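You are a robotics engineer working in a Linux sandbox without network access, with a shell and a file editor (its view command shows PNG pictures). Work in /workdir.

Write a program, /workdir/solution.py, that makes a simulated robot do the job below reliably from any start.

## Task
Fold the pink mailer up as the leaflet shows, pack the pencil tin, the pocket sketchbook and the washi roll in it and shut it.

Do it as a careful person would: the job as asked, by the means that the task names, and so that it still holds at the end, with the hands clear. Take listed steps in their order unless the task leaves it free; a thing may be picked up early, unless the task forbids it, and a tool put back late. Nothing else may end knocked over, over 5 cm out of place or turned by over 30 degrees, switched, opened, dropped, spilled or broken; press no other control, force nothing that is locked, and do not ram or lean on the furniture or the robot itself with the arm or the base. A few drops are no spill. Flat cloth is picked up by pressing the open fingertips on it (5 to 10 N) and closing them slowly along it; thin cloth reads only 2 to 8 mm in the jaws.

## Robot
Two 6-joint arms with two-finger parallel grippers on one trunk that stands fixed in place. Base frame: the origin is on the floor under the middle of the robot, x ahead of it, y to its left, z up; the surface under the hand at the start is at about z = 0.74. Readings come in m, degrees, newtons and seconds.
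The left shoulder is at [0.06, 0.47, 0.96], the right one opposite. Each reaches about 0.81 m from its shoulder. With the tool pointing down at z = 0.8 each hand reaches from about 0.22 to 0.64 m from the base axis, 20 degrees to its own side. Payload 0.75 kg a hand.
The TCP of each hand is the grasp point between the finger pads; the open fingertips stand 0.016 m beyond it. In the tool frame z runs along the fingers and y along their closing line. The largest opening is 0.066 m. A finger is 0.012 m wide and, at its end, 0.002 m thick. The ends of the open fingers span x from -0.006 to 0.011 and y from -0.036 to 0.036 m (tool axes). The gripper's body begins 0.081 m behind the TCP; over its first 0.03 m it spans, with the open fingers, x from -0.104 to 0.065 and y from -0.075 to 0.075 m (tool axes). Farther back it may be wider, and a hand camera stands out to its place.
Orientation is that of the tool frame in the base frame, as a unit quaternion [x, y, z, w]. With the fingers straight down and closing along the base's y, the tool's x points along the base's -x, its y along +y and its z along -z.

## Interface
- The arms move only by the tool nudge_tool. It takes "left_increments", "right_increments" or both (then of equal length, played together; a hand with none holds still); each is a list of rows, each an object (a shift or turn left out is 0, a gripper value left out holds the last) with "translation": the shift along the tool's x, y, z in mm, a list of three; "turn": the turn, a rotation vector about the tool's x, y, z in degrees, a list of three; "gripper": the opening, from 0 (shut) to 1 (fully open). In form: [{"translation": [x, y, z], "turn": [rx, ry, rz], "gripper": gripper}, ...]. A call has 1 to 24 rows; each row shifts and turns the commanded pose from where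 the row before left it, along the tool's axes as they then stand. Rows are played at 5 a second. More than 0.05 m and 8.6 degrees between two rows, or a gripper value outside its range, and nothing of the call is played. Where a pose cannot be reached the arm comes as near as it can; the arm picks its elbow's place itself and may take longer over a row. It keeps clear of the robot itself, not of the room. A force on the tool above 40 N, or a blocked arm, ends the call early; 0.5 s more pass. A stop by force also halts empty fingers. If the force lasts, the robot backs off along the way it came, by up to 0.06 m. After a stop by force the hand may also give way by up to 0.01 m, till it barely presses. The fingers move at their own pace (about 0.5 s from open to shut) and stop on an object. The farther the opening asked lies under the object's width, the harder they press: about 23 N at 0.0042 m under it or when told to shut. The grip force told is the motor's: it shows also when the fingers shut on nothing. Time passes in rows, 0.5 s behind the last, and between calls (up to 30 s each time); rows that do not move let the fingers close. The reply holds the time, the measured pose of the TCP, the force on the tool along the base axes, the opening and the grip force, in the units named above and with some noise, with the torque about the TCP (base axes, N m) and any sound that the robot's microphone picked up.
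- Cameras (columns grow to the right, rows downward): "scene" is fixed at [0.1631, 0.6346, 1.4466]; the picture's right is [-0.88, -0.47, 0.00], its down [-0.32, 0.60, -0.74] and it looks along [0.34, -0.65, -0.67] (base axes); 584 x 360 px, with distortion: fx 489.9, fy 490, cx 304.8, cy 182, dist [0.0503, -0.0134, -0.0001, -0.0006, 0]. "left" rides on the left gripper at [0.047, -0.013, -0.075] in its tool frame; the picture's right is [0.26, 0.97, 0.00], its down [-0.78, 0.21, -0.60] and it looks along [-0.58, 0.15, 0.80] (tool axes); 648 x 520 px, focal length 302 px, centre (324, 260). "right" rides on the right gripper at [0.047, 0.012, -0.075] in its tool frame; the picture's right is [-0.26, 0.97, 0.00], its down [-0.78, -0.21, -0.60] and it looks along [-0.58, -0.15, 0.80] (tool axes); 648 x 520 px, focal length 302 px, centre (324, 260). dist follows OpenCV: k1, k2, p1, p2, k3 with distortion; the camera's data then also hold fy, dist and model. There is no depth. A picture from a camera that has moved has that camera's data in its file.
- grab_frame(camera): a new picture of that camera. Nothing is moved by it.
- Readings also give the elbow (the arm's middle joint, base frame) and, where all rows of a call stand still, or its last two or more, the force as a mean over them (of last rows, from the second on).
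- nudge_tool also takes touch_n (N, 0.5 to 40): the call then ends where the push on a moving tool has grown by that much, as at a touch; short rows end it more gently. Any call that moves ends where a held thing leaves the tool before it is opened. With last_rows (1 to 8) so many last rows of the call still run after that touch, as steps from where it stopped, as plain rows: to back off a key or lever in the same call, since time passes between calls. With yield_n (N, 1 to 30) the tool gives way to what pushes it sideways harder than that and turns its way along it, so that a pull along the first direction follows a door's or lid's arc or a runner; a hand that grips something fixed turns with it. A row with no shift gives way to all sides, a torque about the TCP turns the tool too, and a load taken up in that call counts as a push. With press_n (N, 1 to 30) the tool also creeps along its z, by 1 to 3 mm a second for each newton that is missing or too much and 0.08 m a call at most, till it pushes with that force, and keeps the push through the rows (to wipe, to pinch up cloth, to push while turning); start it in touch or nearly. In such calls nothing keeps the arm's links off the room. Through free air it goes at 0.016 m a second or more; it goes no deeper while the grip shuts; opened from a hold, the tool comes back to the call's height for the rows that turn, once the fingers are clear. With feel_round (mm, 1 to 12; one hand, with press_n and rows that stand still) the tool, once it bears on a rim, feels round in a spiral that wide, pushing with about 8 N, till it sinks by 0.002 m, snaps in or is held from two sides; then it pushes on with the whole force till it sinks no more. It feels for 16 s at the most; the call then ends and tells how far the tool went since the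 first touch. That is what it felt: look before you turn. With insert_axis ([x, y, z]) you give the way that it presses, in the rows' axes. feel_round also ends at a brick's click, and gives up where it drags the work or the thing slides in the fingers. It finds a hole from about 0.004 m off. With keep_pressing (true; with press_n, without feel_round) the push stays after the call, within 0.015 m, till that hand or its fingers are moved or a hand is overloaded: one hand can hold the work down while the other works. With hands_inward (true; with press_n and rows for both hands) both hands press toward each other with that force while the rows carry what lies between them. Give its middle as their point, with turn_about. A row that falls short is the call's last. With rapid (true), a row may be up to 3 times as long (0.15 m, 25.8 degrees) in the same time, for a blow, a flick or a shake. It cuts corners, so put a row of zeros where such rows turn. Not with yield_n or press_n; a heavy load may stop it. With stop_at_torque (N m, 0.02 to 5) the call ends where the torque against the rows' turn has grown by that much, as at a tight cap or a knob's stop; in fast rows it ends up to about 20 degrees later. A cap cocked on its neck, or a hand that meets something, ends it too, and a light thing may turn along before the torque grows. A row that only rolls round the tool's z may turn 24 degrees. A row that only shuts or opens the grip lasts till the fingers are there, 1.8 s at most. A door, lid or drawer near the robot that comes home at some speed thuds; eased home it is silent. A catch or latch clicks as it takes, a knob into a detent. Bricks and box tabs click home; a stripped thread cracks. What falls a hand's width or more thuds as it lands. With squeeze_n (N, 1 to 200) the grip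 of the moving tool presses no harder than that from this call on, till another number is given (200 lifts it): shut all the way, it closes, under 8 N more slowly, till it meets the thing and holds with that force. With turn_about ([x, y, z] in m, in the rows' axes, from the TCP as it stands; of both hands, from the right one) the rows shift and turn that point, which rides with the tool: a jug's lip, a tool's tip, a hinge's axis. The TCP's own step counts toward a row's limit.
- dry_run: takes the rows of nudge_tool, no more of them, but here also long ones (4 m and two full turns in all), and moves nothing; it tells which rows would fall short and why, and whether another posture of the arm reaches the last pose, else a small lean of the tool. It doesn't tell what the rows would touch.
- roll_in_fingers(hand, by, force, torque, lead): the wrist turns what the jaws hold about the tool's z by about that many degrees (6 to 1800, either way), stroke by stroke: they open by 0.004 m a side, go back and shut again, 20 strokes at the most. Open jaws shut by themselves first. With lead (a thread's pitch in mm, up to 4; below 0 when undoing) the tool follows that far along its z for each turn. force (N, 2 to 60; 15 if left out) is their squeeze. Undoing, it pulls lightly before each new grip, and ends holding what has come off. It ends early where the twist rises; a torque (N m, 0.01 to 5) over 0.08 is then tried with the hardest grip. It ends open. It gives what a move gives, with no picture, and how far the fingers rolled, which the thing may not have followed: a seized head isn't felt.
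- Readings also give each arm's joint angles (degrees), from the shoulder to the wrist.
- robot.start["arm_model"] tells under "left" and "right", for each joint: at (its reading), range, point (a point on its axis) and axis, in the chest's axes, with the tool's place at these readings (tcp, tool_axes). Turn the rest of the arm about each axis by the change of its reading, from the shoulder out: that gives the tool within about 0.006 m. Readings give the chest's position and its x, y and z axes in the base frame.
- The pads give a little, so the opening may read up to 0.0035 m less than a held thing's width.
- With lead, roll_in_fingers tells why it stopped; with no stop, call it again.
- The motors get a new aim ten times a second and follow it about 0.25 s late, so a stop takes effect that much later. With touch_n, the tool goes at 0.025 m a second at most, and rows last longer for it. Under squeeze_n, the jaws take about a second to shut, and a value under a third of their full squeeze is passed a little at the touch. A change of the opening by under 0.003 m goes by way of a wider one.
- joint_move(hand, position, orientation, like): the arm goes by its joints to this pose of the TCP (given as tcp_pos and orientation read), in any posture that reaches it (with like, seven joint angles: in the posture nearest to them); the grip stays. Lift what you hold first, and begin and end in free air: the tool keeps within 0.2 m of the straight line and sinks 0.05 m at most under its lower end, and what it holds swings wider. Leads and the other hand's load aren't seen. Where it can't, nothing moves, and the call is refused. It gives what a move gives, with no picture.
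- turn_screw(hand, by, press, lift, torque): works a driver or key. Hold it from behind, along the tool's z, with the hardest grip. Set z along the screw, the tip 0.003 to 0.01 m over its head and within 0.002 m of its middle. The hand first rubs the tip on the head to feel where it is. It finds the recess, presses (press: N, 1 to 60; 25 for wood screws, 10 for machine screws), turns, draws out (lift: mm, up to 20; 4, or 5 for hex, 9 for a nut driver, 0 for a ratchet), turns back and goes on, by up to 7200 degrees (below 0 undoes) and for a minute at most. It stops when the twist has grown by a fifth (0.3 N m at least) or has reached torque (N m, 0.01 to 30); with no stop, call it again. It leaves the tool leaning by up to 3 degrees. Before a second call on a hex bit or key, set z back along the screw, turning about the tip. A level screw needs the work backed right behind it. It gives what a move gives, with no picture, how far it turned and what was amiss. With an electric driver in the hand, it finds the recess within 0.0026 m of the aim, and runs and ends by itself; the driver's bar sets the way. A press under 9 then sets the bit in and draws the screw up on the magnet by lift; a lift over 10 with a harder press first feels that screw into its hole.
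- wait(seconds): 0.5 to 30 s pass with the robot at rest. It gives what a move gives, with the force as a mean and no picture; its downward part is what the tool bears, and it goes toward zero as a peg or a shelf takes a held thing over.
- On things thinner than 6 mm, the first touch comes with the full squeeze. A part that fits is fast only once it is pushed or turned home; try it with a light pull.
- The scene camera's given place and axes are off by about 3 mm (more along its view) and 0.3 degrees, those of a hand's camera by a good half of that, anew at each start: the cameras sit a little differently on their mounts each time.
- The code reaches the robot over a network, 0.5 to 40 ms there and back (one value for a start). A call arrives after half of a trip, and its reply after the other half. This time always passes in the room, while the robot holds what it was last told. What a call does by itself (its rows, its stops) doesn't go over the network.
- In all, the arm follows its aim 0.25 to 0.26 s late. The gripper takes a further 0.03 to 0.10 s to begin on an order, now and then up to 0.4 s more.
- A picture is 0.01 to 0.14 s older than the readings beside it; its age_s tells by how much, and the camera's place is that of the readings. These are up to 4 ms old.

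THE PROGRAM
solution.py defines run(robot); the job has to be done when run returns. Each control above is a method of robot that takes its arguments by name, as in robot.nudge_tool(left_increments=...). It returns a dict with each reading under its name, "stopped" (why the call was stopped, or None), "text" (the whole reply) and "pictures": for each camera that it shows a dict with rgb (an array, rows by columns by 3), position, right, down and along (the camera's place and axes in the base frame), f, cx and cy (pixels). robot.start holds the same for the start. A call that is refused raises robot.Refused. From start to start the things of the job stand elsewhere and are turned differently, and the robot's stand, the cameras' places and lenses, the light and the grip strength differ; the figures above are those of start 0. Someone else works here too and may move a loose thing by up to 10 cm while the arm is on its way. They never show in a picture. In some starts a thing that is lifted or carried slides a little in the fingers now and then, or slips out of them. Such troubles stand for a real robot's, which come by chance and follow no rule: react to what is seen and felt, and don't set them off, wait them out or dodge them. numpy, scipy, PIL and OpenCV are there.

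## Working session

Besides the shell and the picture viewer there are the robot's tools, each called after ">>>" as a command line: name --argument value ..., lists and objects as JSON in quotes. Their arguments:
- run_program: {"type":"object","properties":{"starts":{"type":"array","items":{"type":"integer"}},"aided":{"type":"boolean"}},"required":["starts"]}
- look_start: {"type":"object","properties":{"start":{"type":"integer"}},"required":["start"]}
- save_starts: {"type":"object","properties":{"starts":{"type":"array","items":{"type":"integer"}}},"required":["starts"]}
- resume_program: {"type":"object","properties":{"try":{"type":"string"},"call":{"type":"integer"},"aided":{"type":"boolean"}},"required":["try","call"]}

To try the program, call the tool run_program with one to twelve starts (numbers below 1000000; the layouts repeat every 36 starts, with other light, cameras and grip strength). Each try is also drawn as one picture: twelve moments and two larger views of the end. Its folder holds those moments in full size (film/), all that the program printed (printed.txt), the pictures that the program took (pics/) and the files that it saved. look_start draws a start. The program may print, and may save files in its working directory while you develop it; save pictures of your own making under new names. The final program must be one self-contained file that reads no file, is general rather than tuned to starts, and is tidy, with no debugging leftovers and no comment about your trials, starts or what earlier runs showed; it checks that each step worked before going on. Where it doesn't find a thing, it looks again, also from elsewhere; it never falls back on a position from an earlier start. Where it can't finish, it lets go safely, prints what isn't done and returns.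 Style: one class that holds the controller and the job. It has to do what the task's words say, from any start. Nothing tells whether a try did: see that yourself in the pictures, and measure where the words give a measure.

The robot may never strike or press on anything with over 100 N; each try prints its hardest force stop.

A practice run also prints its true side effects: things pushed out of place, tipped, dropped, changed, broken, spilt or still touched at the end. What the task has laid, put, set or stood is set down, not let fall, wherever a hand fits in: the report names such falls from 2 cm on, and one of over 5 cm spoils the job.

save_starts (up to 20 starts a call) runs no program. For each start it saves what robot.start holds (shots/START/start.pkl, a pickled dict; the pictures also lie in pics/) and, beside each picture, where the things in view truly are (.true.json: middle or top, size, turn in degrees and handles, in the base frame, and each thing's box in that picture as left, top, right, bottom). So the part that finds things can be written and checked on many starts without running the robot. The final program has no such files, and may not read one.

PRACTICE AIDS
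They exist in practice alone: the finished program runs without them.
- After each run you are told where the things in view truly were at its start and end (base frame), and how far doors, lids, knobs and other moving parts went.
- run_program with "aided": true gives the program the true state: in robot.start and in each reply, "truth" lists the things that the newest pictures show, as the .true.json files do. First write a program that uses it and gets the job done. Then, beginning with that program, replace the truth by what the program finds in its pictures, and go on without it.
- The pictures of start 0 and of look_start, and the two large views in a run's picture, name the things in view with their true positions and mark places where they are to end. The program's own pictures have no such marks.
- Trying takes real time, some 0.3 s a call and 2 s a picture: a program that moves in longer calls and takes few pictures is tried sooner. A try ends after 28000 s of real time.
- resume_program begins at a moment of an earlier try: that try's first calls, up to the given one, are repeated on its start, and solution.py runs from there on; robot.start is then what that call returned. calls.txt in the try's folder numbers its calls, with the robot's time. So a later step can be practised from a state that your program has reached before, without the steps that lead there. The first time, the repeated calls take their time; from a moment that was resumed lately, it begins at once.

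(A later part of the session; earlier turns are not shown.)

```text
truly, at the start (base frame, m): pink mailer middle [0.286, -0.097, 0.741], turned -115.0 degrees; pencil tin middle [0.472, 0.226, 0.754], turned -87.0 degrees; pink mailer inside top [0.289, -0.099, 0.743], turned -115.0 degrees; pocket sketchbook middle [0.318, 0.231, 0.754], turned -8.0 degrees; washi roll middle [0.396, 0.228, 0.754], turned -92.0 degrees; pink mailer back wall middle [0.361, -0.132, 0.741], turned to -0.0 degrees (shut 90.0, open 0.0); pink mailer left back ear middle [0.403, -0.038, 0.741], turned to 0.0 degrees (shut 90.0, open 0.0); pink mailer left outer wall middle [0.334, 0.007, 0.741], turned to -0.0 degrees (shut 90.0, open 0.0); pink mailer lid middle [0.435, -0.166, 0.741], turned to -0.0 degrees (shut 90.0, open 0.0); pink mailer right back ear middle [0.317, -0.224, 0.741], turned to 0.0 degrees (shut 90.0, open 0.0); pink mailer front wall middle [0.211, -0.062, 0.741], turned to 0.0 degrees (shut 90.0, open 0.0); pink mailer right outer wall middle [0.237, -0.202, 0.741], turned to -0.0 degrees (shut 90.0, open 0.0); pink mailer left lid wing middle [0.475, -0.08, 0.741], turned to 0.0 degrees (shut 90.0, open 0.0); pink mailer left wall top middle [0.349, 0.039, 0.741], turned to -0.0 degrees (shut 90.0, open 0.0); pink mailer left front ear middle [0.255, 0.03, 0.741], turned to -0.0 degrees (shut 90.0, open 0.0); pink mailer right lid wing middle [0.395, -0.253, 0.741], turned to 0.0 degrees (shut 90.0, open 0.0)
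truly, at the end (base frame, m): pink mailer middle [0.29, -0.087, 0.742], turned -114.0 degrees; pencil tin middle [0.472, 0.226, 0.754], turned -87.0 degrees; pink mailer inside top [0.294, -0.089, 0.743], turned -114.0 degrees; pocket sketchbook middle [0.318, 0.231, 0.754], turned -8.0 degrees; washi roll middle [0.396, 0.228, 0.754], turned -92.0 degrees; pink mailer right outer wall middle [0.244, -0.193, 0.742], turned to -0.1 degrees (shut 90.0, open 0.0); pink mailer left outer wall middle [0.336, 0.018, 0.742], turned to 0.2 degrees (shut 90.0, open 0.0); pink mailer right wall top middle [0.23, -0.225, 0.742], turned to -1.3 degrees (shut 90.0, open 0.0); pink mailer left wall top middle [0.351, 0.05, 0.742], turned to 0.1 degrees (shut 90.0, open 0.0); pink mailer right inner wall middle [0.216, -0.255, 0.745], turned to 7.7 degrees (shut 90.0, open 0.0); pink mailer left inner wall middle [0.364, 0.081, 0.742], turned to 0.1 degrees (shut 90.0, open 0.0); pink mailer right front ear middle [0.174, -0.148, 0.742], turned to -0.0 degrees (shut 90.0, open 0.0); pink mailer left front ear middle [0.257, 0.039, 0.742], turned to 0.3 degrees (shut 90.0, open 0.0); pink mailer left back ear middle [0.406, -0.026, 0.742], turned to 0.3 degrees (shut 90.0, open 0.0); pink mailer right back ear middle [0.323, -0.214, 0.742], turned to -0.0 degrees (shut 90.0, open 0.0); pink mailer front wall middle [0.214, -0.054, 0.742], turned to 0.1 degrees (shut 90.0, open 0.0)
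truly, parts that move: pink mailer back wall turns from 90 (shut) to 0 (open) degrees: -0 at the start, -0.2 to 0.1 on the way, -0.1 at the end; pink mailer left back ear turns from 90 (shut) to 0 (open) degrees: 0 at the start, 0 to 0.3 on the way, 0.3 at the end; pink mailer left outer wall turns from 90 (shut) to 0 (open) degrees: -0 at the start, -0 to 0.3 on the way, 0.2 at the end; pink mailer lid turns from 90 (shut) to 0 (open) degrees: -0 at the start, -0 to 0.1 on the way, 0.1 at the end; pink mailer right back ear turns from 90 (shut) to 0 (open) degrees: 0 at the start, 0 to 0 on the way, -0 at the end; pink mailer front wall turns from 90 (shut) to 0 (open) degrees: 0 at the start, 0 to 0.2 on the way, 0.1 at the end; pink mailer right outer wall turns from 90 (shut) to 0 (open) degrees: -0 at the start, -0.9 to -0 on the way, -0.1 at the end; pink mailer left lid wing turns from 90 (shut) to 0 (open) degrees: 0 at the start, 0 to 0 on the way, 0 at the end

start 32: the program ran to its end; ended at 1113 s after 648 calls; force stops 1, the hardest at 40 N; side effects: none; picture: runs/124_start32/film.png
truly, at the start (base frame, m): pink mailer middle [0.318, -0.171, 0.741], turned -95.0 degrees; pencil tin middle [0.459, 0.113, 0.754], turned -91.0 degrees; pink mailer inside top [0.322, -0.171, 0.743], turned -95.0 degrees; pocket sketchbook middle [0.306, 0.128, 0.754], turned -12.0 degrees; washi roll middle [0.383, 0.12, 0.754], turned -96.0 degrees; pink mailer back wall middle [0.401, -0.178, 0.741], turned to -0.0 degrees (shut 90.0, open 0.0); pink mailer right back ear middle [0.391, -0.28, 0.741], turned to 0.0 degrees (shut 90.0, open 0.0); pink mailer lid middle [0.482, -0.185, 0.741], turned to -0.0 degrees (shut 90.0, open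 0.0); pink mailer left back ear middle [0.408, -0.076, 0.741], turned to 0.0 degrees (shut 90.0, open 0.0); order board middle [0.383, 0.12, 0.745], turned -96.0 degrees; pink mailer right outer wall middle [0.308, -0.286, 0.741], turned to -0.0 degrees (shut 90.0, open 0.0); pink mailer left inner wall middle [0.333, 0.012, 0.741], turned to -0.0 degrees (shut 90.0, open 0.0); pink mailer left outer wall middle [0.327, -0.056, 0.741], turned to -0.0 degrees (shut 90.0, open 0.0); pink mailer front wall middle [0.235, -0.164, 0.741], turned to 0.0 degrees (shut 90.0, open 0.0); pink mailer right lid wing middle [0.474, -0.279, 0.741], turned to 0.0 degrees (shut 90.0, open 0.0); pink mailer left lid wing middle [0.489, -0.09, 0.741], turned to 0.0 degrees (shut 90.0, open 0.0)
truly, at the end (base frame, m): pink mailer middle [0.346, -0.047, 0.741], turned -94.0 degrees; pink mailer inside top [0.35, -0.048, 0.743], turned -94.0 degrees; pink mailer right wall top middle [0.34, -0.127, 0.805], turned to 79.2 degrees (shut 90.0, open 0.0); pink mailer right outer wall middle [0.34, -0.131, 0.773], turned to 89.6 degrees (shut 90.0, open 0.0); pink mailer right inner wall middle [0.34, -0.123, 0.775], turned to 100.0 degrees (shut 90.0, open 0.0); pink mailer right front ear middle [0.311, -0.125, 0.772], turned to 89.5 degrees (shut 90.0, open 0.0); pink mailer right lid wing middle [0.343, -0.114, 0.78], turned to 103.0 degrees (shut 90.0, open 0.0); order board middle [0.383, 0.12, 0.745], turned -96.0 degrees; pink mailer lid middle [0.347, -0.047, 0.802], turned to 92.1 degrees (shut 90.0, open 0.0); pink mailer left wall top middle [0.351, 0.033, 0.805], turned to 88.3 degrees (shut 90.0, open 0.0); pink mailer back wall middle [0.397, -0.051, 0.773], turned to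 90.5 degrees (shut 90.0, open 0.0); pink mailer tuck flap middle [0.297, -0.044, 0.772], turned to 87.4 degrees (shut 90.0, open 0.0); pink mailer front wall middle [0.294, -0.044, 0.773], turned to 88.8 degrees (shut 90.0, open 0.0); pink mailer left outer wall middle [0.352, 0.036, 0.773], turned to 89.6 degrees (shut 90.0, open 0.0); pink mailer left front ear middle [0.322, 0.035, 0.772], turned to 89.4 degrees (shut 90.0, open 0.0); pink mailer left inner wall middle [0.351, 0.029, 0.774], turned to 91.1 degrees (shut 90.0, open 0.0)
truly, parts that move: pink mailer back wall turns from 90 (shut) to 0 (open) degrees: -0 at the start, -0.1 to 145.1 on the way, 90.5 at the end; pink mailer right back ear turns from 90 (shut) to 0 (open) degrees: 0 at the start, -14.6 to 167.1 on the way, 89.5 at the end; pink mailer lid turns from 90 (shut) to 0 (open) degrees: -0 at the start, -99.1 to 94.6 on the way, 92.1 at the end; pink mailer left back ear turns from 90 (shut) to 0 (open) degrees: 0 at the start, -15.1 to 162.7 on the way, 89.4 at the end; pink mailer right outer wall turns from 90 (shut) to 0 (open) degrees: -0 at the start, -0.3 to 90.3 on the way, 89.6 at the end; pink mailer left inner wall turns from 90 (shut) to 0 (open) degrees: -0 at the start, -0 to 110.7 on the way, 91.1 at the end; pink mailer left outer wall turns from 90 (shut) to 0 (open) degrees: -0 at the start, -0.1 to 90 on the way, 89.6 at the end; pink mailer front wall turns from 90 (shut) to 0 (open) degrees: 0 at the start, 0 to 139 on the way, 88.8 at the end

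start 34: the program ran to its end; ended at 363 s after 256 calls; force stops 12, the hardest at 44 N; side effects: none; picture: runs/124_start34/film.png
truly, at the start (base frame, m): pink mailer middle [0.287, -0.213, 0.741], turned -117.0 degrees; pencil tin middle [0.435, 0.126, 0.754], turned -83.0 degrees; pink mailer inside top [0.291, -0.215, 0.743], turned -117.0 degrees; pocket sketchbook middle [0.281, 0.12, 0.754], turned -4.0 degrees; washi roll middle [0.359, 0.123, 0.754], turned -88.0 degrees; pink mailer lid middle [0.434, -0.288, 0.741], turned to -0.0 degrees (shut 90.0, open 0.0); pink mailer right lid wing middle [0.39, -0.373, 0.741], turned to 0.0 degrees (shut 90.0, open 0.0); pink mailer back wall middle [0.361, -0.251, 0.741], turned to -0.0 degrees (shut 90.0, open 0.0); pink mailer tuck flap middle [0.503, -0.324, 0.741], turned to -0.0 degrees (shut 90.0, open 0.0); pink mailer right back ear middle [0.313, -0.342, 0.741], turned to 0.0 degrees (shut 90.0, open 0.0); pink mailer left lid wing middle [0.477, -0.204, 0.741], turned to 0.0 degrees (shut 90.0, open 0.0); pink mailer left back ear middle [0.407, -0.159, 0.741], turned to 0.0 degrees (shut 90.0, open 0.0); pink mailer right outer wall middle [0.235, -0.316, 0.741], turned to -0.0 degrees (shut 90.0, open 0.0); pink mailer right wall top middle [0.219, -0.347, 0.741], turned to -0.0 degrees (shut 90.0, open 0.0); mailer leaflet middle [0.688, -0.222, 0.873], turned -102.0 degrees; pink mailer left outer wall middle [0.34, -0.111, 0.741], turned to -0.0 degrees (shut 90.0, open 0.0)
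truly, at the end (base frame, m): pink mailer middle [0.288, -0.213, 0.742], turned -116.0 degrees; pencil tin middle [0.435, 0.126, 0.754], turned -83.0 degrees; pink mailer inside top [0.292, -0.214, 0.743], turned -116.0 degrees; pocket sketchbook middle [0.281, 0.12, 0.754], turned -4.0 degrees; washi roll middle [0.359, 0.123, 0.754], turned -88.0 degrees; pink mailer right back ear middle [0.316, -0.341, 0.742], turned to -0.0 degrees (shut 90.0, open 0.0); pink mailer right wall top middle [0.222, -0.347, 0.742], turned to -1.5 degrees (shut 90.0, open 0.0); pink mailer right outer wall middle [0.237, -0.316, 0.742], turned to -0.1 degrees (shut 90.0, open 0.0); pink mailer right inner wall middle [0.207, -0.377, 0.744], turned to 7.0 degrees (shut 90.0, open 0.0); pink mailer right lid wing middle [0.393, -0.371, 0.742], turned to -0.0 degrees (shut 90.0, open 0.0); pink mailer right front ear middle [0.17, -0.268, 0.742], turned to -0.0 degrees (shut 90.0, open 0.0); pink mailer back wall middle [0.363, -0.249, 0.742], turned to 0.0 degrees (shut 90.0, open 0.0); pink mailer left front ear middle [0.261, -0.084, 0.742], turned to 0.2 degrees (shut 90.0, open 0.0); pink mailer lid middle [0.436, -0.285, 0.742], turned to 0.0 degrees (shut 90.0, open 0.0); pink mailer front wall middle [0.214, -0.176, 0.742], turned to 0.2 degrees (shut 90.0, open 0.0); pink mailer left outer wall middle [0.339, -0.109, 0.742], turned to 0.1 degrees (shut 90.0, open 0.0)
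truly, parts that move: pink mailer lid turns from 90 (shut) to 0 (open) degrees: -0 at the start, -0 to 0.1 on the way, 0 at the end; pink mailer right lid wing turns from 90 (shut) to 0 (open) degrees: 0 at the start, 0 to 0 on the way, -0 at the end; pink mailer back wall turns from 90 (shut) to 0 (open) degrees: -0 at the start, -0.1 to 0.1 on the way, 0 at the end; pink mailer tuck flap turns from 90 (shut) to 0 (open) degrees: -0 at the start, -0 to -0 on the way, 0 at the end; pink mailer right back ear turns from 90 (shut) to 0 (open) degrees: 0 at the start, 0 to 0 on the way, -0 at the end; pink mailer left lid wing turns from 90 (shut) to 0 (open) degrees: 0 at the start, 0 to 0 on the way, 0 at the end; pink mailer left back ear turns from 90 (shut) to 0 (open) degrees: 0 at the start, 0 to 0.3 on the way, 0.3 at the end; pink mailer right outer wall turns from 90 (shut) to 0 (open) degrees: -0 at the start, -0.9 to 0.1 on the way, -0.1 at the end

start 35: the program ran to its end; ended at 1175 s after 711 calls; force stops 0; side effects: none; picture: runs/124_start35/film.png
truly, at the start (base frame, m): pink mailer middle [0.303, -0.09, 0.741], turned -113.0 degrees; pencil tin middle [0.479, 0.216, 0.754], turned -85.0 degrees; pink mailer inside top [0.307, -0.092, 0.743], turned -113.0 degrees; pocket sketchbook middle [0.325, 0.216, 0.754], turned -6.0 degrees; washi roll middle [0.403, 0.216, 0.754], turned -90.0 degrees; pink mailer left outer wall middle [0.349, 0.016, 0.741], turned to -0.0 degrees (shut 90.0, open 0.0); pink mailer left back ear middle [0.419, -0.028, 0.741], turned to 0.0 degrees (shut 90.0, open 0.0); pink mailer back wall middle [0.38, -0.123, 0.741], turned to -0.0 degrees (shut 90.0, open 0.0); pink mailer left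 wall top middle [0.362, 0.048, 0.741], turned to -0.0 degrees (shut 90.0, open 0.0); pink mailer left front ear middle [0.269, 0.036, 0.741], turned to -0.0 degrees (shut 90.0, open 0.0); pink mailer front wall middle [0.227, -0.058, 0.741], turned to 0.0 degrees (shut 90.0, open 0.0); pink mailer left inner wall middle [0.375, 0.079, 0.741], turned to -0.0 degrees (shut 90.0, open 0.0); pink mailer left lid wing middle [0.492, -0.067, 0.741], turned to 0.0 degrees (shut 90.0, open 0.0); pink mailer lid middle [0.455, -0.155, 0.741], turned to -0.0 degrees (shut 90.0, open 0.0); pink mailer right back ear middle [0.338, -0.217, 0.741], turned to 0.0 degrees (shut 90.0, open 0.0); pink mailer right outer wall middle [0.258, -0.196, 0.741], turned to -0.0 degrees (shut 90.0, open 0.0)
truly, at the end (base frame, m): pink mailer middle [0.344, 0.002, 0.741], turned -93.0 degrees; pink mailer right wall top middle [0.339, -0.078, 0.805], turned to 79.1 degrees (shut 90.0, open 0.0); pink mailer left wall top middle [0.349, 0.082, 0.805], turned to 86.2 degrees (shut 90.0, open 0.0); pink mailer lid middle [0.346, 0.002, 0.804], turned to 91.5 degrees (shut 90.0, open 0.0); pink mailer right lid wing middle [0.343, -0.065, 0.781], turned to 103.1 degrees (shut 90.0, open 0.0); pink mailer tuck flap middle [0.296, 0.005, 0.775], turned to 88.0 degrees (shut 90.0, open 0.0); pink mailer right inner wall middle [0.339, -0.075, 0.775], turned to 100.1 degrees (shut 90.0, open 0.0); pink mailer right outer wall middle [0.339, -0.082, 0.773], turned to 89.6 degrees (shut 90.0, open 0.0); pink mailer front wall middle [0.292, 0.005, 0.773], turned to 89.2 degrees (shut 90.0, open 0.0); pink mailer left lid wing middle [0.351, 0.069, 0.781], turned to 100.0 degrees (shut 90.0, open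 0.0); pink mailer left inner wall middle [0.349, 0.078, 0.774], turned to 93.1 degrees (shut 90.0, open 0.0); pink mailer left outer wall middle [0.349, 0.085, 0.773], turned to 89.6 degrees (shut 90.0, open 0.0); pink mailer back wall middle [0.396, -0.001, 0.773], turned to 89.6 degrees (shut 90.0, open 0.0); mailer leaflet middle [0.699, -0.124, 0.873], turned -89.0 degrees; order board middle [0.403, 0.216, 0.745], turned -90.0 degrees
truly, parts that move: pink mailer left outer wall turns from 90 (shut) to 0 (open) degrees: -0 at the start, -1.3 to 90.5 on the way, 89.6 at the end; pink mailer left back ear turns from 90 (shut) to 0 (open) degrees: 0 at the start, -14.6 to 164.4 on the way, 89.7 at the end; pink mailer back wall turns from 90 (shut) to 0 (open) degrees: -0 at the start, -0.1 to 144.9 on the way, 89.6 at the end; pink mailer left wall top turns from 90 (shut) to 0 (open) degrees: -0 at the start, -4.6 to 98.1 on the way, 86.2 at the end; pink mailer left front ear turns from 90 (shut) to 0 (open) degrees: -0 at the start, -6 to 166.7 on the way, 89.4 at the end; pink mailer front wall turns from 90 (shut) to 0 (open) degrees: 0 at the start, 0 to 139.7 on the way, 89.2 at the end; pink mailer left inner wall turns from 90 (shut) to 0 (open) degrees: -0 at the start, -0 to 109.8 on the way, 93.1 at the end; pink mailer left lid wing turns from 90 (shut) to 0 (open) degrees: 0 at the start, 0 to 172 on the way, 100 at the end
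```

```bash
cd /workdir; for n in 21 23 24 25 26 27 29 30 31 32 34 35; do echo "== $n"; grep -a "TROUBLE\|AGAIN\|HALT\|STOP\|SLIPPED\|FINISHED\|Error" runs/124_start$n/out.txt | cut -c1-130 | head -14; done
```

```text
== 21
563 FINISHED
== 23
588 FINISHED
== 24
74 TROUBLE the left arm fell short
88 TROUBLE the right arm fell short
222 AGAIN folding the front wall: it did not hold
246 STOP row 4 (right hand): the force on the tool passed its limit at 43 N (the re
246 TROUBLE stopped in row 4 (right hand): the force
283 STOP row 2 (right hand): the force on the tool passed its limit at 48 N (the re
283 TROUBLE stopped in row 2 (right hand): the force
295 STOP row 5 (right hand): the force on the tool passed its limit at 46 N (the re
295 TROUBLE stopped in row 5 (right hand): the force
307 STOP row 2 (right hand): the force on the tool passed its limit at 46 N (the re
307 TROUBLE stopped in row 2 (right hand): the force
314 AGAIN folding the front wall: stopped in row 2
849 FINISHED
== 25
624 FINISHED
== 26
432 AGAIN folding the right outer wall: it did not hold
482 AGAIN folding the right outer wall: it did not hold
538 SLIPPED [-3.8 -4.4 -8.4]
542 SLIPPED [-2.2 -0.6 -8.3]
546 SLIPPED [-3.  -1.6 -8.4]
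547 TROUBLE the left hand finds no hold
760 FINISHED
== 27
435 TROUBLE a finger stands on the pencil tin
592 FINISHED
== 29
142 TROUBLE the left arm fell short
157 TROUBLE the left arm fell short
199 TROUBLE the left arm fell short
219 AGAIN folding the front wall: the left arm fell short
256 TROUBLE the right arm fell short
268 STOP row 6 (right hand): the force on the tool passed its limit at 43 N (the re
268 TROUBLE stopped in row 6 (right hand): the force
315 AGAIN folding the front wall: stopped in row 6
386 TROUBLE the left arm fell short
416 TROUBLE the left arm fell short
436 AGAIN folding the front wall: the left arm fell short
436 HALT folding the front wall: the left arm fell short
== 30
308 STOP row 1 (left hand): the held thing left the tool; the commanded pose is now
309 STOP row 1 (left hand): the held thing left the tool; the commanded pose is now
577 FINISHED
== 31
102 STOP row 6 (right hand): the force on the tool passed its limit at 41 N (the re
102 TROUBLE stopped in row 6 (right hand): the force
123 AGAIN folding the right inner wall: stopped in
146 STOP row 3 (right hand): the force on the tool passed its limit at 40 N (the re
146 TROUBLE stopped in row 3 (right hand): the force
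158 STOP row 4 (right hand): the force on the tool passed its limit at 42 N (the re
158 TROUBLE stopped in row 4 (right hand): the force
170 STOP row 6 (right hand): the force on the tool passed its limit at 42 N (the re
170 TROUBLE stopped in row 6 (right hand): the force
183 STOP row 4 (right hand): the force on the tool passed its limit at 40 N (the re
183 TROUBLE stopped in row 4 (right hand): the force
194 STOP row 3 (right hand): the force on the tool passed its limit at 41 N (the re
194 TROUBLE stopped in row 3 (right hand): the force
201 AGAIN folding the right inner wall: stopped in
== 32
153 STOP row 2 (right hand): the force on the tool passed its limit at 40 N (the re
153 TROUBLE stopped in row 2 (right hand): the force
168 TROUBLE the right arm fell short
646 FINISHED
== 34
115 STOP row 3 (right hand): the force on the tool passed its limit at 40 N (the re
115 TROUBLE stopped in row 3 (right hand): the force
122 AGAIN folding the right inner wall: stopped in
130 STOP row 3 (right hand): the force on the tool passed its limit at 42 N (the re
130 TROUBLE stopped in row 3 (right hand): the force
153 STOP row 3 (right hand): the force on the tool passed its limit at 41 N (the re
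153 TROUBLE stopped in row 3 (right hand): the force
163 STOP row 3 (right hand): the force on the tool passed its limit at 41 N (the re
163 TROUBLE stopped in row 3 (right hand): the force
173 STOP row 3 (right hand): the force on the tool passed its limit at 43 N (the re
173 TROUBLE stopped in row 3 (right hand): the force
184 STOP row 3 (right hand): the force on the tool passed its limit at 41 N (the re
184 TROUBLE stopped in row 3 (right hand): the force
191 AGAIN folding the right inner wall: stopped in
== 35
54 TROUBLE no flap to slide the mailer by
59 TROUBLE no flap to slide the mailer by
503 TROUBLE the washi roll is not in the fingers
671 AGAIN the mailer is not seen as it should be
691 AGAIN the mailer is not seen as it should be
711 AGAIN the mailer is not seen as it should be
711 HALT the mailer is not seen as it should be
```

```bash
cd /workdir; cat src/b_motion.py
```

```text
class Packer:
    """Controller and job."""

    def __init__(self, robot):
        self.robot, self.now = robot, robot.start
        self.offsets = {h: np.zeros(6) for h in HANDS}
        self.mount = {camera: np.eye(4) for camera in CAMERAS}
        self.table_colour = {camera: np.array([5.2, 0, -.09]) for camera in CAMERAS}
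        self.box = np.eye(4)
        self.fold = dict.fromkeys(CREASES, 0.)
        self.ahead, self.front, self.rear = X, -np.inf, np.inf
        self.tray, self.places, self.packed, self.latched = None, {}, [], []
        self.holding = self.way_out = self.carrying = None
        self.clicks, self.cut_short = 0, set()
        self.commanded, self.goal, self.force, self.going, self.bias, self.trim, self.learning = ({} for _ in range(7))
        self.gap = dict.fromkeys(HANDS, OPEN)
        self.nips = {name: np.array([6.5 if name == 'right inner wall' else 4, 2.2]) for name in EDGES}  # outer finger: off the edge, dip
        self.take_readings(*HANDS)

    # ------------------------------------------------------------ moving

    def joints(self, hand):
        return np.delete(np.array(self.now[f'{hand}_joint angles'], float), 2)

    def reading(self, hand):
        return frame(Rotation.from_quat(self.now[f'{hand}_orientation']).as_matrix(), np.array(self.now[f'{hand}_tcp_pos']) * 1000)

    def correction(self, hand, q, offsets):
        return forward(hand, q + offsets) @ inv(forward(hand, q))

    def pose(self, hand):
        """Where the tool truly is."""
        return self.correction(hand, self.joints(hand), self.offsets[hand]) @ self.reading(hand)

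    def opening(self, hand):
        return max(0., self.now[f'{hand}_finger_gap'] * 1000)

    def here(self, hand):
        return Way(inv(self.box) @ self.goal[hand], self.gap[hand], self.box[:3, :3].T @ self.force[hand], {})

    def miss(self, hand):
        """From the fingertips' goal to where they are, in the box frame."""
        return self.box[:3, :3].T @ (apply(self.pose(hand), TIP) - apply(self.goal[hand], TIP))

    def take_readings(self, *hands):
        """At the start and after a stop the arms are commanded so that they stay where they are."""
        for hand in hands:
            q = inverse(hand, self.reading(hand))
            self.commanded[hand], self.goal[hand] = forward(hand, q - .87 * sag(hand, q)), self.pose(hand)
            self.force[hand], self.learning[hand] = np.zeros(3), .5
            self.going[hand], self.bias[hand], self.trim[hand] = np.zeros((3, 6))

    def command(self, hand, T, force):
        """The pose to ask for so that the soft joints bring the tool to T, pushing with that force."""
        q = inverse(hand, T)
        self.going[hand] = np.clip(self.going[hand] + (q - inverse(hand, self.goal[hand])) / .12, -1, 1)
        self.goal[hand], self.force[hand] = T, force
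        asked = (q - self.offsets[hand] - sag(hand, q) + self.bias[hand] + self.trim[hand]
                 + DEAD_BAND * self.going[hand] + tip_jacobian(hand, q).T @ force / STIFFNESS)
        return forward(hand, np.clip(asked, LIMITS[0] + .4, LIMITS[1] - .4))

    def recover(self, hand):
        """If a hand in free air is far from its goal, the command was cut short: goes on from where the hand is."""
        lost = norm(self.miss(hand)) > 9 or apart(self.pose(hand), self.goal[hand])[1] > 2.5
        if lost:
            self.say('RECOVER', hand, self.miss(hand), apart(self.pose(hand), self.goal[hand])[1])
            self.goal[hand] = self.pose(hand)
            self.commanded[hand] = self.command(hand, self.goal[hand], np.zeros(3))
        return lost

    def rows(self, hand, ways, speed):
        """The rows that lead through waypoints, each with the number of the waypoint that it leads to."""
        rows = []
        for number, w in enumerate(ways):
            A, B, gap = self.goal[hand], self.box @ w.pose, self.gap[hand]
            start, end = self.force[hand], self.box[:3, :3] @ w.force
            far, turn = apart(A, B)
            swing = np.abs(inverse(hand, B) - inverse(hand, A)).max()
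            n = int(np.ceil(max(far / speed * 5, turn / 7, swing / 10, .01)))
            for t in np.arange(1, n + 1) / n:
                last, asked = self.commanded[hand], self.command(hand, between(A, B, t), start + (end - start) * t)
                cuts = int(max(np.array(apart(last, asked)) / [49, 8.5])) + 1
                step = inv(last) @ between(last, asked, 1 / cuts)
                for _ in range(cuts):
                    shift = self.commanded[hand][:3, :3].T @ (asked[:3, 3] - last[:3, 3]) / cuts
                    self.commanded[hand] = self.commanded[hand] @ frame(step[:3, :3], shift)
                    wanted = gap + (w.gap - gap) * t
                    if abs(wanted - self.gap[hand]) > 3.1 or t == 1 and w.gap in (0, OPEN):
                        self.gap[hand] = wanted
                    rows.append(({'translation': shift.tolist(), 'turn': rotvec(step[:3, :3]).tolist(),
                                  'gripper': float(np.clip(self.gap[hand] / OPEN, 0, 1))}, number))
        return rows

    def move(self, hand, ways, speed=120., rest=0, **options):
        """Plays waypoints, and then so many rows that stand still."""
        rows = self.rows(hand, ways, speed) + [({}, len(ways) - 1)] * rest
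        for first in range(0, len(rows), 24):
            self.now = self.robot.nudge_tool(**{f'{hand}_increments': [row for row, _ in rows[first:first + 24]]}, **options)
            self.clicks += 'heard: click' in self.now['text']
            if self.now['stopped']:
                self.take_readings(*HANDS)
                row = re.search(r'row (\d+).*left the tool', self.now['stopped'])
                if self.carrying or not row:
                    raise Halt(self.now['stopped'])
                return self.move(hand, ways[rows[min(first + int(row[1]), len(rows)) - 1][1]:], speed, rest, **options)
            if 'out of reach' in self.now['text']:
                self.cut_short.add(hand)
                raise Halt(f'the {hand} arm fell short')

    def remedy(self, hand, miss):
        """The small turns of the first three joints that take the fingertips back by miss."""
        J = np.radians(tip_jacobian(hand, inverse(hand, self.goal[hand]))) * (np.arange(6) < 3)
        return np.linalg.solve(J.T @ J + np.eye(6), J.T @ self.box[:3, :3] @ -miss)

    def settle(self, hand, within=1.2, tries=3, weights=(1, 1, 1)):
        """Takes out the error that the joints' friction leaves."""
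        for _ in range(tries):
            miss = self.miss(hand) * weights
            if norm(miss) < within:
                return
            turns = self.remedy(hand, miss)
            turns *= np.abs(turns) > .06
            self.trim[hand] = np.clip(self.trim[hand] + .7 * turns, -.7, .7)
            self.going[hand] = np.where(turns, np.sign(turns), self.going[hand])
            self.move(hand, [self.here(hand)])

    # ------------------------------------------------------------ planning

    def reach(self, hand, poses, gap):
        """How far each of a stack of poses keeps from the joints' limits, the robot itself, the leaflet and the table."""
        q = inverse(hand, self.box @ poses)
        room = np.minimum(q - LIMITS[0], LIMITS[1] - q).min(1)
        able = room > -25
        points = apply(self.box @ poses[able], thinned(hand_points(np.eye(4), gap), 12))
        room[able] = np.min([room[able], (points[..., ::2] - PLATFORM).max(2).min(1) - 14, self.from_leaflet(points).min(1),
                             norm(points[..., :2] - SHOULDER[hand][:2], axis=2).min(1) - 110,
                             hand_points(poses[able], gap, BODY)[..., 2].min(1) - 8], 0)
        return room

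    def from_leaflet(self, points):
        """How far points keep from where the leaflet may stand: anywhere behind the blank's first place, up to the tray."""
        height = points[..., 2] - TABLE
        room = np.maximum(self.rear + .3 * height - points @ self.ahead, height - 275)
        return np.maximum(room, 65 - beyond(self.tray, points - 50 * np.cross(Z, self.ahead))) if self.tray else room

    def things(self):
        """Points of the tray and of what lies outside the box, in the box frame."""
        places = [self.tray] + [place for name, place in self.places.items() if name not in (*self.packed, self.carrying)]
        return apply(inv(self.box), np.concatenate([np.zeros((0, 3))] + [outline_points(place) for place in places if place]))

    def arm_points(self, hand, w):
        """Points of the hand and of its forearm, with a margin."""
        elbow, wrist = apply(inv(self.box), chain(hand, inverse(hand, self.box @ w.pose))[1][2:4])
        return np.r_[hand_points(w.pose, w.gap), widened(np.linspace(wrist, elbow, 12), 38)]

    def obstacles(self):
        return np.r_[card_shell(self.fold), self.things()]

    def clearance(self, hand, ways, touched=(), floor=-np.inf):
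        """The least room along a stroke; the fingers may meet the panels that they work on."""
        ways = [w for w, last in zip(ways, [None] + ways) if not last or apart(w.pose, last.pose)[0] > 2]
        poses, gap = np.array([w.pose for w in ways]), max(w.gap for w in ways)
        room = self.reach(hand, poses, gap).min()
        if room <= floor or np.abs(np.diff(inverse(hand, self.box @ poses), axis=0)).max(initial=0) > 100:
            return -np.inf
        room = min(room, hand_distance(poses, gap, self.things()).min())
        if self.holding == OTHER[hand] and room > floor:
            room = min(room, hand_distance(poses, gap, self.arm_points(self.holding, self.here(self.holding))).min() - 4)
        for w in ways[::-1]:
            if room > floor:
                fold = {**self.fold, **w.fold}
                room = min(room, hand_distance(w.pose, w.gap, card_points(fold), BODY) - 5,
                           hand_distance(w.pose, w.gap, card_points(fold, tuple(touched)), FINGERS) + 2)
        return room

    def ranked(self, hand, strokes, touched=(), enough=10.):
        """Strokes with their room, the roomiest first; among those with enough, the earlier one."""
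        rated, floor = [], -8.
        for stroke in strokes:
            room = min(enough, self.clearance(hand, stroke, touched, floor))
            if room > floor:
                rated.append((room, stroke))
                floor = max(floor, room - 6)
        return sorted(rated, key=lambda pair: -pair[0])

    def roomiest(self, hand, strokes, touched):
        rated = self.ranked(hand, strokes, touched)
        if not rated:
            raise Halt(f'the {touched[0]} is out of reach')
        self.say('room', hand, touched[0], rated[0][0])
        return rated[0][1]

    def holds(self, hand, spots):
        """Poses for pressing on the card with shut fingers, the liked ones first, and the room that each has by itself."""
        turns = [aim(pointing(90 + 90 * SIDE[hand] + turn, tilt), spin(Z, roll) @ X) for tilt, turn, roll in itertools.product(
            (24, 32, 16, 40, 8, 48), (0, 15, -15, 30, -30, 50, -50, 75, -75), range(0, 360, 30))]
        poses = np.array([way([*spot, CARD][:3] + R @ (np.clip(R[2] * 10, -1, 1) * [5, 2.5, 0]), R).pose for spot in spots for R in turns])
        room = 3 * (LIMITS[1, 1] - 3 - inverse(hand, self.box @ poses)[:, 1])
        for moved in poses, poses @ frame(p=-70 * Z):
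            room[room > -8] = np.minimum(room[room > -8], self.reach(hand, moved[room > -8], 0))
        return poses[room > -8], room[room > -8]

    def best_hold(self, poses, room, cloud, enough=10.):
        """The first of these poses with enough room from the cloud, else the roomiest."""
        room, level = np.minimum(room, enough), apply(poses, TIP[None])[:, 0, 2].min(initial=99) + 8
        cloud, shell = [points[points[:, 2] > level] for points in (cloud, card_shell(self.fold))]
        for cell in 40, 16:
            room[room > -8] = np.minimum(room[room > -8], hand_distance(poses[room > -8], 0, thinned(cloud, cell)))
        best, fine = (-8., None), thinned(cloud, 5)
        for i in np.argsort(-room, kind='stable'):
            if room[i] <= best[0]:
                break
            w = Way(poses[i], 0., np.zeros(3), {})
            approach = np.array([drawn_back(w, far).pose for far in (15, 30, 45, 60, 75)])
            free = min(room[i], hand_distance(w.pose, 0, fine), hand_distance(approach, 0, shell).min())
            best = max(best, (free, w), key=lambda pair: pair[0])
        return best

    def route(self, hand, contacts, others, avoid):
        """The roomiest smooth run of poses in which shut fingertips stand on the card, one for each (panel, point, fold)."""
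        runs, costs, last = np.zeros((1, 0, 4, 4)), np.zeros(1), None
        for i, (name, point, fold) in enumerate(contacts):
            fold = {**self.fold, **fold}
            T = panel_poses(fold)[name]
            poses = against(name, T, point, 16)
            room = np.minimum(self.reach(hand, poses, 0), 3 * (apply(poses, SKIN[::30])[..., 2].min(1) - 2))
            if i < len(contacts) * .6:
                room = np.minimum(room, self.reach(hand, frame(p=-8 * (i == 0) * T[:3, 2]) @ poses @ frame(p=-35 * Z), 0) + 2)
            for cloud, parts, margin in ((others, slice(None), 0), (card_points(fold), BODY, 5), (card_points(fold, (name,)), FINGERS, -2)):
                poses, room = poses[room > -6], room[room > -6]
                room = np.minimum(room, hand_distance(poses, 0, cloud, parts) - margin)
            if not len(poses):
                raise Halt(f'the {name} is out of reach')
            q = inverse(hand, self.box @ poses)
            steps = costs + (((q[:, None] - (q[:, None] if last is None else last)) / [10, 10, 10, 25, 15, 25]) ** 2).sum(2)
            runs = np.concatenate([runs[steps.argmin(1)], poses[:, None]], 1)
            costs, last = steps.min(1) + 8 * np.exp(-room / 4) - 2 * poses[:, :3, 2] @ T[:3, 2], q
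            costs += np.maximum(0, 8 - hand_distance(poses, 0, avoid)) * (1 if i < len(contacts) * .6 else .2)
        return runs[costs.argmin()]

    def plan(self, hand, strokes, spots, touched=()):
        """The best pair of a stroke for one hand and a hold for the other; without spots, that one stays as it is."""
        if not spots:
            return self.roomiest(hand, strokes, touched), None
        self.let_go()
        best, holds = (-8., None, None), self.holds(OTHER[hand], spots)
        for room, stroke in self.ranked(hand, strokes, touched, 5.)[:12]:
            if room <= best[0] + 1:
                break
            swept = thinned(np.concatenate([self.arm_points(hand, w) for w in stroke]), 12)
            cloud = np.concatenate([widened(swept, 8), self.obstacles()] + [card_points({**self.fold, **w.fold}) for w in stroke])
            free, hold = self.best_hold(*holds, cloud, room)
            if free > best[0]:
                best = free, stroke, hold
        if best[1] is None:
            raise Halt('no room for the hands')
        self.say('plan', hand, round(best[0], 1), 'hold', apply(best[2].pose, TIP), best[2].pose[:3, 2] * 100)
        return best[1:]

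    def parked(self, hand):
        return Way(inv(self.box) @ frame(aim(-Z, Y), [330, -330 * SIDE[hand], 1020]), self.gap[hand], np.zeros(3), {})

    def travel(self, hand, to):
        """Goes by the joints to a waypoint in free air, round the card and the other hand."""
        def leg(a, b):
            qa, qb = inverse(hand, self.box @ a.pose), inverse(hand, self.box @ b.pose)
            n = int(max(np.abs(qb - qa).max() / 9.5, *(np.array(apart(a.pose, b.pose)) / [32, 6.6]))) + 1
            return [Way(inv(self.box) @ forward(hand, qa + (qb - qa) * t), a.gap + (b.gap - a.gap) * t, np.zeros(3), {})
                    for t in np.arange(1, n + 1) / n]

        def room(path):
            poses, gap = np.array([w.pose for w in path]), max(w.gap for w in path)
            return min(self.reach(hand, poses, gap).min() + 12, hand_distance(poses, gap, cloud).min(), hand_points(poses, gap)[..., 2].min() - 10)

        if hand in self.cut_short:
            self.cut_short.remove(hand)
            self.recover(hand)
        start = self.here(hand)
        cloud = np.r_[self.obstacles(), self.arm_points(OTHER[hand], self.here(OTHER[hand]))]
        if self.carrying:
            cloud = thinned(widened(cloud, 22), 9)
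        outward = unit(self.box[:3, :3].T @ (SHOULDER[hand] - self.box[:3, 3]) * [1, 1, 0])
        lifts = [[]] + [[Z * up + outward * out] for up, out in ((60, 10), (120, 40), (60, 90), (170, 90))]
        needed = min(14, room([start, to]) - 1)
        best = -np.inf, None
        for via, a, b in sorted(itertools.product(([], [self.parked(hand)]), lifts, lifts),
                                key=lambda r: 250 * len(r[0]) + sum(map(norm, r[1] + r[2]))):
            stops = [start] + [shifted(start, s) for s in a] + via + [shifted(to, s) for s in b] + [to]
            path = sum(map(leg, stops[:-1], stops[1:]), [])
            best = max(best, (room(path), path), key=lambda pair: pair[0])
            if best[0] >= needed:
                break
        self.say('travel', hand, round(best[0]), round(needed), len(best[1]))
        self.trim[hand] = np.zeros(6)
        self.move(hand, best[1], 200, rest=1)
        if self.recover(hand):
            self.move(hand, [to], rest=1)
        self.bias[hand] += self.learning[hand] * self.remedy(hand, np.clip(self.miss(hand), -7, 7))
        self.learning[hand] = max(.15, self.learning[hand] * .7)

    def make_way(self, hand, ways):
        """Parks the other hand if it is free and in the way of these waypoints."""
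        other = OTHER[hand]
        swept = np.concatenate([self.arm_points(hand, w) for w in ways])
        if other != self.holding and hand_distance(self.here(other).pose, self.gap[other], swept) < 39:
            self.travel(other, self.parked(other))

    def back_off(self):
        """Lets go of the card and takes both hands away from it."""
        self.carrying = None
        self.let_go()
        for hand in HANDS:
            w = self.here(hand)
            if hand_distance(w.pose, w.gap, self.obstacles()) < 12 or apply(w.pose, TIP)[2] < 40:
                w = shifted(w, 0)._replace(gap=min(OPEN, self.opening(hand) + 14))
                self.move(hand, [w], rest=2, squeeze_n=200)
                self.move(hand, [drawn_back(w, 70)], 50)

    # ------------------------------------------------------------ holding the card down

    def bear_down(self, hand, w, force, limit=33.):
        """Presses with that force, or less where the joints' friction would take the reading over the limit; gives the force."""
        self.move(hand, [shifted(w, 0), w._replace(force=-8 * Z)], 30, rest=1)
        force = min(force, 8 + limit - norm(self.now[f'{hand}_force']))
        self.move(hand, [w._replace(force=-force * Z)])
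        return force

    def hold(self, hand, w, force=14.):
        self.travel(hand, drawn_back(w, 75))
        for _ in range(3):
            self.move(hand, [drawn_back(w, 10)])
            self.settle(hand, 2, 2, (1, 1, 0))
            self.bear_down(hand, w, force)
            if self.miss(hand)[2] > -7:
                self.holding = hand
                return
            self.say('SLIPPED', self.miss(hand))
            w = shifted(w, -2.5 * np.sign(self.miss(hand)[0]) * X)
            self.move(hand, [shifted(w, self.miss(hand) * [1, 1, 0] + 12 * Z)], 50)
        raise Halt(f'the {hand} hand finds no hold')

    def let_go(self):
        hand, ways = self.holding, self.way_out
        self.holding = self.way_out = None
        if ways:
            self.move(hand, ways[:1], 50, rest=2)
            self.move(hand, ways[1:], 70)
        elif hand:
            self.goal[hand] = self.pose(hand)
            w = self.here(hand)
            self.move(hand, [shifted(w, Z * 2), shifted(w, Z * 10)], 30)
            self.move(hand, [drawn_back(w, 75)])
```

```bash
cd /workdir; for n in 31 34; do echo "== $n"; grep -a -v "^[0-9]* \. \|travel" runs/124_start$n/out.txt | cut -c1-170 | head -42; done
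```

```text
== 31
0 MARK STAGE find the mailer and the things 0s cpu1 rss107
6 measure left 184.0 200.0
8 measure left 182.0 201.0
12 measure left 142.0 153.0
14 measure left 183.0 213.0
19 measure right 163.0 169.0
22 measure right 206.0 234.0
26 measure right 205.0 240.0
28 measure right 112.0 156.0
31 measure scene 222.0 226.0
31 calibrated 89.5 87 [-0.   0.3 -0.2  1.  -1.1 -2.2] [-3.1  0.  -0.1  6.4  1.4 -2.5]
34 find pencil tin 5.4 [475.7 221.1 746. ] (34, 72, 16)
37 find pocket sketchbook 2.2 [321.5 228.1 746. ] (50, 38, 17)
40 find washi roll 2.7 [399.5 225.  746. ] (44, 44, 16)
40 frame [ 1.3 -0.6] -0.8
40 survey 0.0 187.1 562.6 [398.5 225.7] -92.3
40 MARK STAGE raise the front and back walls 89s cpu7 rss173
40 MARK folding the right inner wall 89s cpu7 rss173
40 nip right 9.8 [ -3.8 -50.  -86.5]
46 closed 18 63.3 [ 1.1  0.9 -0.7] 6.5 2.2
47 carried 18 39.7 [-5.   4.8 -5.2]
54 LOOK 720/762 (290,-100,-117) d(1,3,-1) RIW=5 err 0.8 -0.0 -0.2
54 MARK folding the right inner wall 114s cpu7 rss173
54 nip right 10.0 [ -5.1 -49.9 -86.5]
60 closed 18 63.4 [ 2.   1.2 -0.3] 8.8 2.9
61 carried 18 39.8 [-5.1  2.3 -4.9]
68 LOOK 723/762 (292,-97,-116) d(-3,0,0) RIW=4(!7) err 0.8 -0.1 -0.1
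68 MARK folding the right inner wall 140s cpu8 rss173
68 nip right 10.0 [ -6.3 -49.9 -86.4]
74 closed 17.0 63.3 [ 2.8  0.9 -0.1] 11.2 3.6
75 carried 17.0 40.1 [-4.4  2.1 -4.6]
82 LOOK 719/761 (292,-95,-116) d(-3,-0,0) RIW=3(!7) err 0.7 -0.1 0.1
82 MARK folding the right inner wall 160s cpu9 rss173
82 nip right 10.0 [ -7.5 -49.9 -86.4]
88 closed 12.8 59.6 [4.4 1.4 0.3] 13.5 4.3
89 carried 12.8 40.0 [-2.4  2.3 -3.8]
96 LOOK 726/762 (293,-92,-116) d(-2,-0,0) RIW=3(!7) err 0.9 0.3 -0.1
96 MARK folding the right inner wall 183s cpu10 rss173
96 nip right 10.0 [ -8.7 -49.8 -86.3]
102 STOP row 6 (right hand): the force on the tool passed its limit at 41 N (the re
102 TROUBLE stopped in row 6 (right hand): the force
109 LOOK 766/819 (291,-95,-116) d(3,-1,0) RIW=2(!7) err 0.5 -0.1 -0.2
== 34
0 MARK STAGE find the mailer and the things 0s cpu1 rss107
6 measure left 202.0 229.0
9 measure left 139.0 160.0
13 measure left 183.0 202.0
17 measure left 139.0 151.0
22 measure right 143.0 148.0
25 measure right 113.0 115.0
30 measure right 34.0 156.0
32 measure right 130.0 159.0
36 measure right 280.0 332.0
38 measure scene 147.0 198.0
38 calibrated 26.5 87 [-0.8 -0.  -0.2  2.1 -1.1 -1.3] [ 0.5  0.1 -0.1 -0.6 -1.2 -1.7]
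41 find pencil tin 2.9 [439.3 125.9 746. ] (34, 72, 16)
44 find pocket sketchbook 1.8 [284.7 121.  746. ] (50, 38, 17)
47 find washi roll 1.8 [363.2 123.3 746. ] (44, 44, 16)
47 frame [4.3 1. ] 0.3
47 survey 0.0 187.4 565.4 [363.  123.8] -88.2
47 MARK STAGE raise the front and back walls 111s cpu6 rss173
47 MARK folding the right inner wall 111s cpu6 rss173
47 nip right 9.8 [ -3.8 -50.  -86.5]
52 closed 18 65.4 [ 2.4  0.9 -0.1] 6.5 2.2
53 carried 18 39.6 [-5.   5.6 -4.5]
60 LOOK 612/667 (294,-212,-118) d(-1,2,-1) RIW=4(!7) err -0.1 -0.4 -0.1
60 MARK folding the right inner wall 136s cpu7 rss173
60 nip right 10.0 [ -5.1 -49.9 -86.5]
65 closed 18 65.0 [3.4 0.8 0.2] 10.9 2.9
66 carried 18 39.6 [-5.   4.3 -3.9]
73 LOOK 600/657 (295,-211,-117) d(-1,1,0) RIW=3(!7) err -0.1 -0.4 -0.2
73 MARK folding the right inner wall 158s cpu8 rss173
73 nip right 10.0 [ -6.3 -49.9 -86.4]
78 closed 8.8 62.6 [3.8 0.4 0.8] 14.9 3.6
79 carried 8.8 40.2 [-2.6  2.9 -2. ]
86 LOOK 624/685 (296,-212,-117) d(0,1,0) RIW=3(!7) err -0.2 -0.1 -0.1
86 MARK folding the right inner wall 183s cpu9 rss173
86 nip right 10.0 [ -7.5 -49.9 -86.4]
91 closed 8.6 59.7 [5.1 0.6 1.2] 16.5 4.3
92 carried 8.6 39.5 [-1.9  3.3 -1.4]
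99 LOOK 644/702 (296,-213,-117) d(1,-0,0) RIW=4(!7) err -0.4 -0.5 -0.3
99 MARK folding the right inner wall 204s cpu10 rss173
99 nip right 10.0 [ -8.7 -49.8 -86.3]
104 closed 4.2 56.7 [6.3 0.8 1.8] 15.2 5.0
105 carried 4.2 40.3 [-0.9  2.3 -0.2]
```

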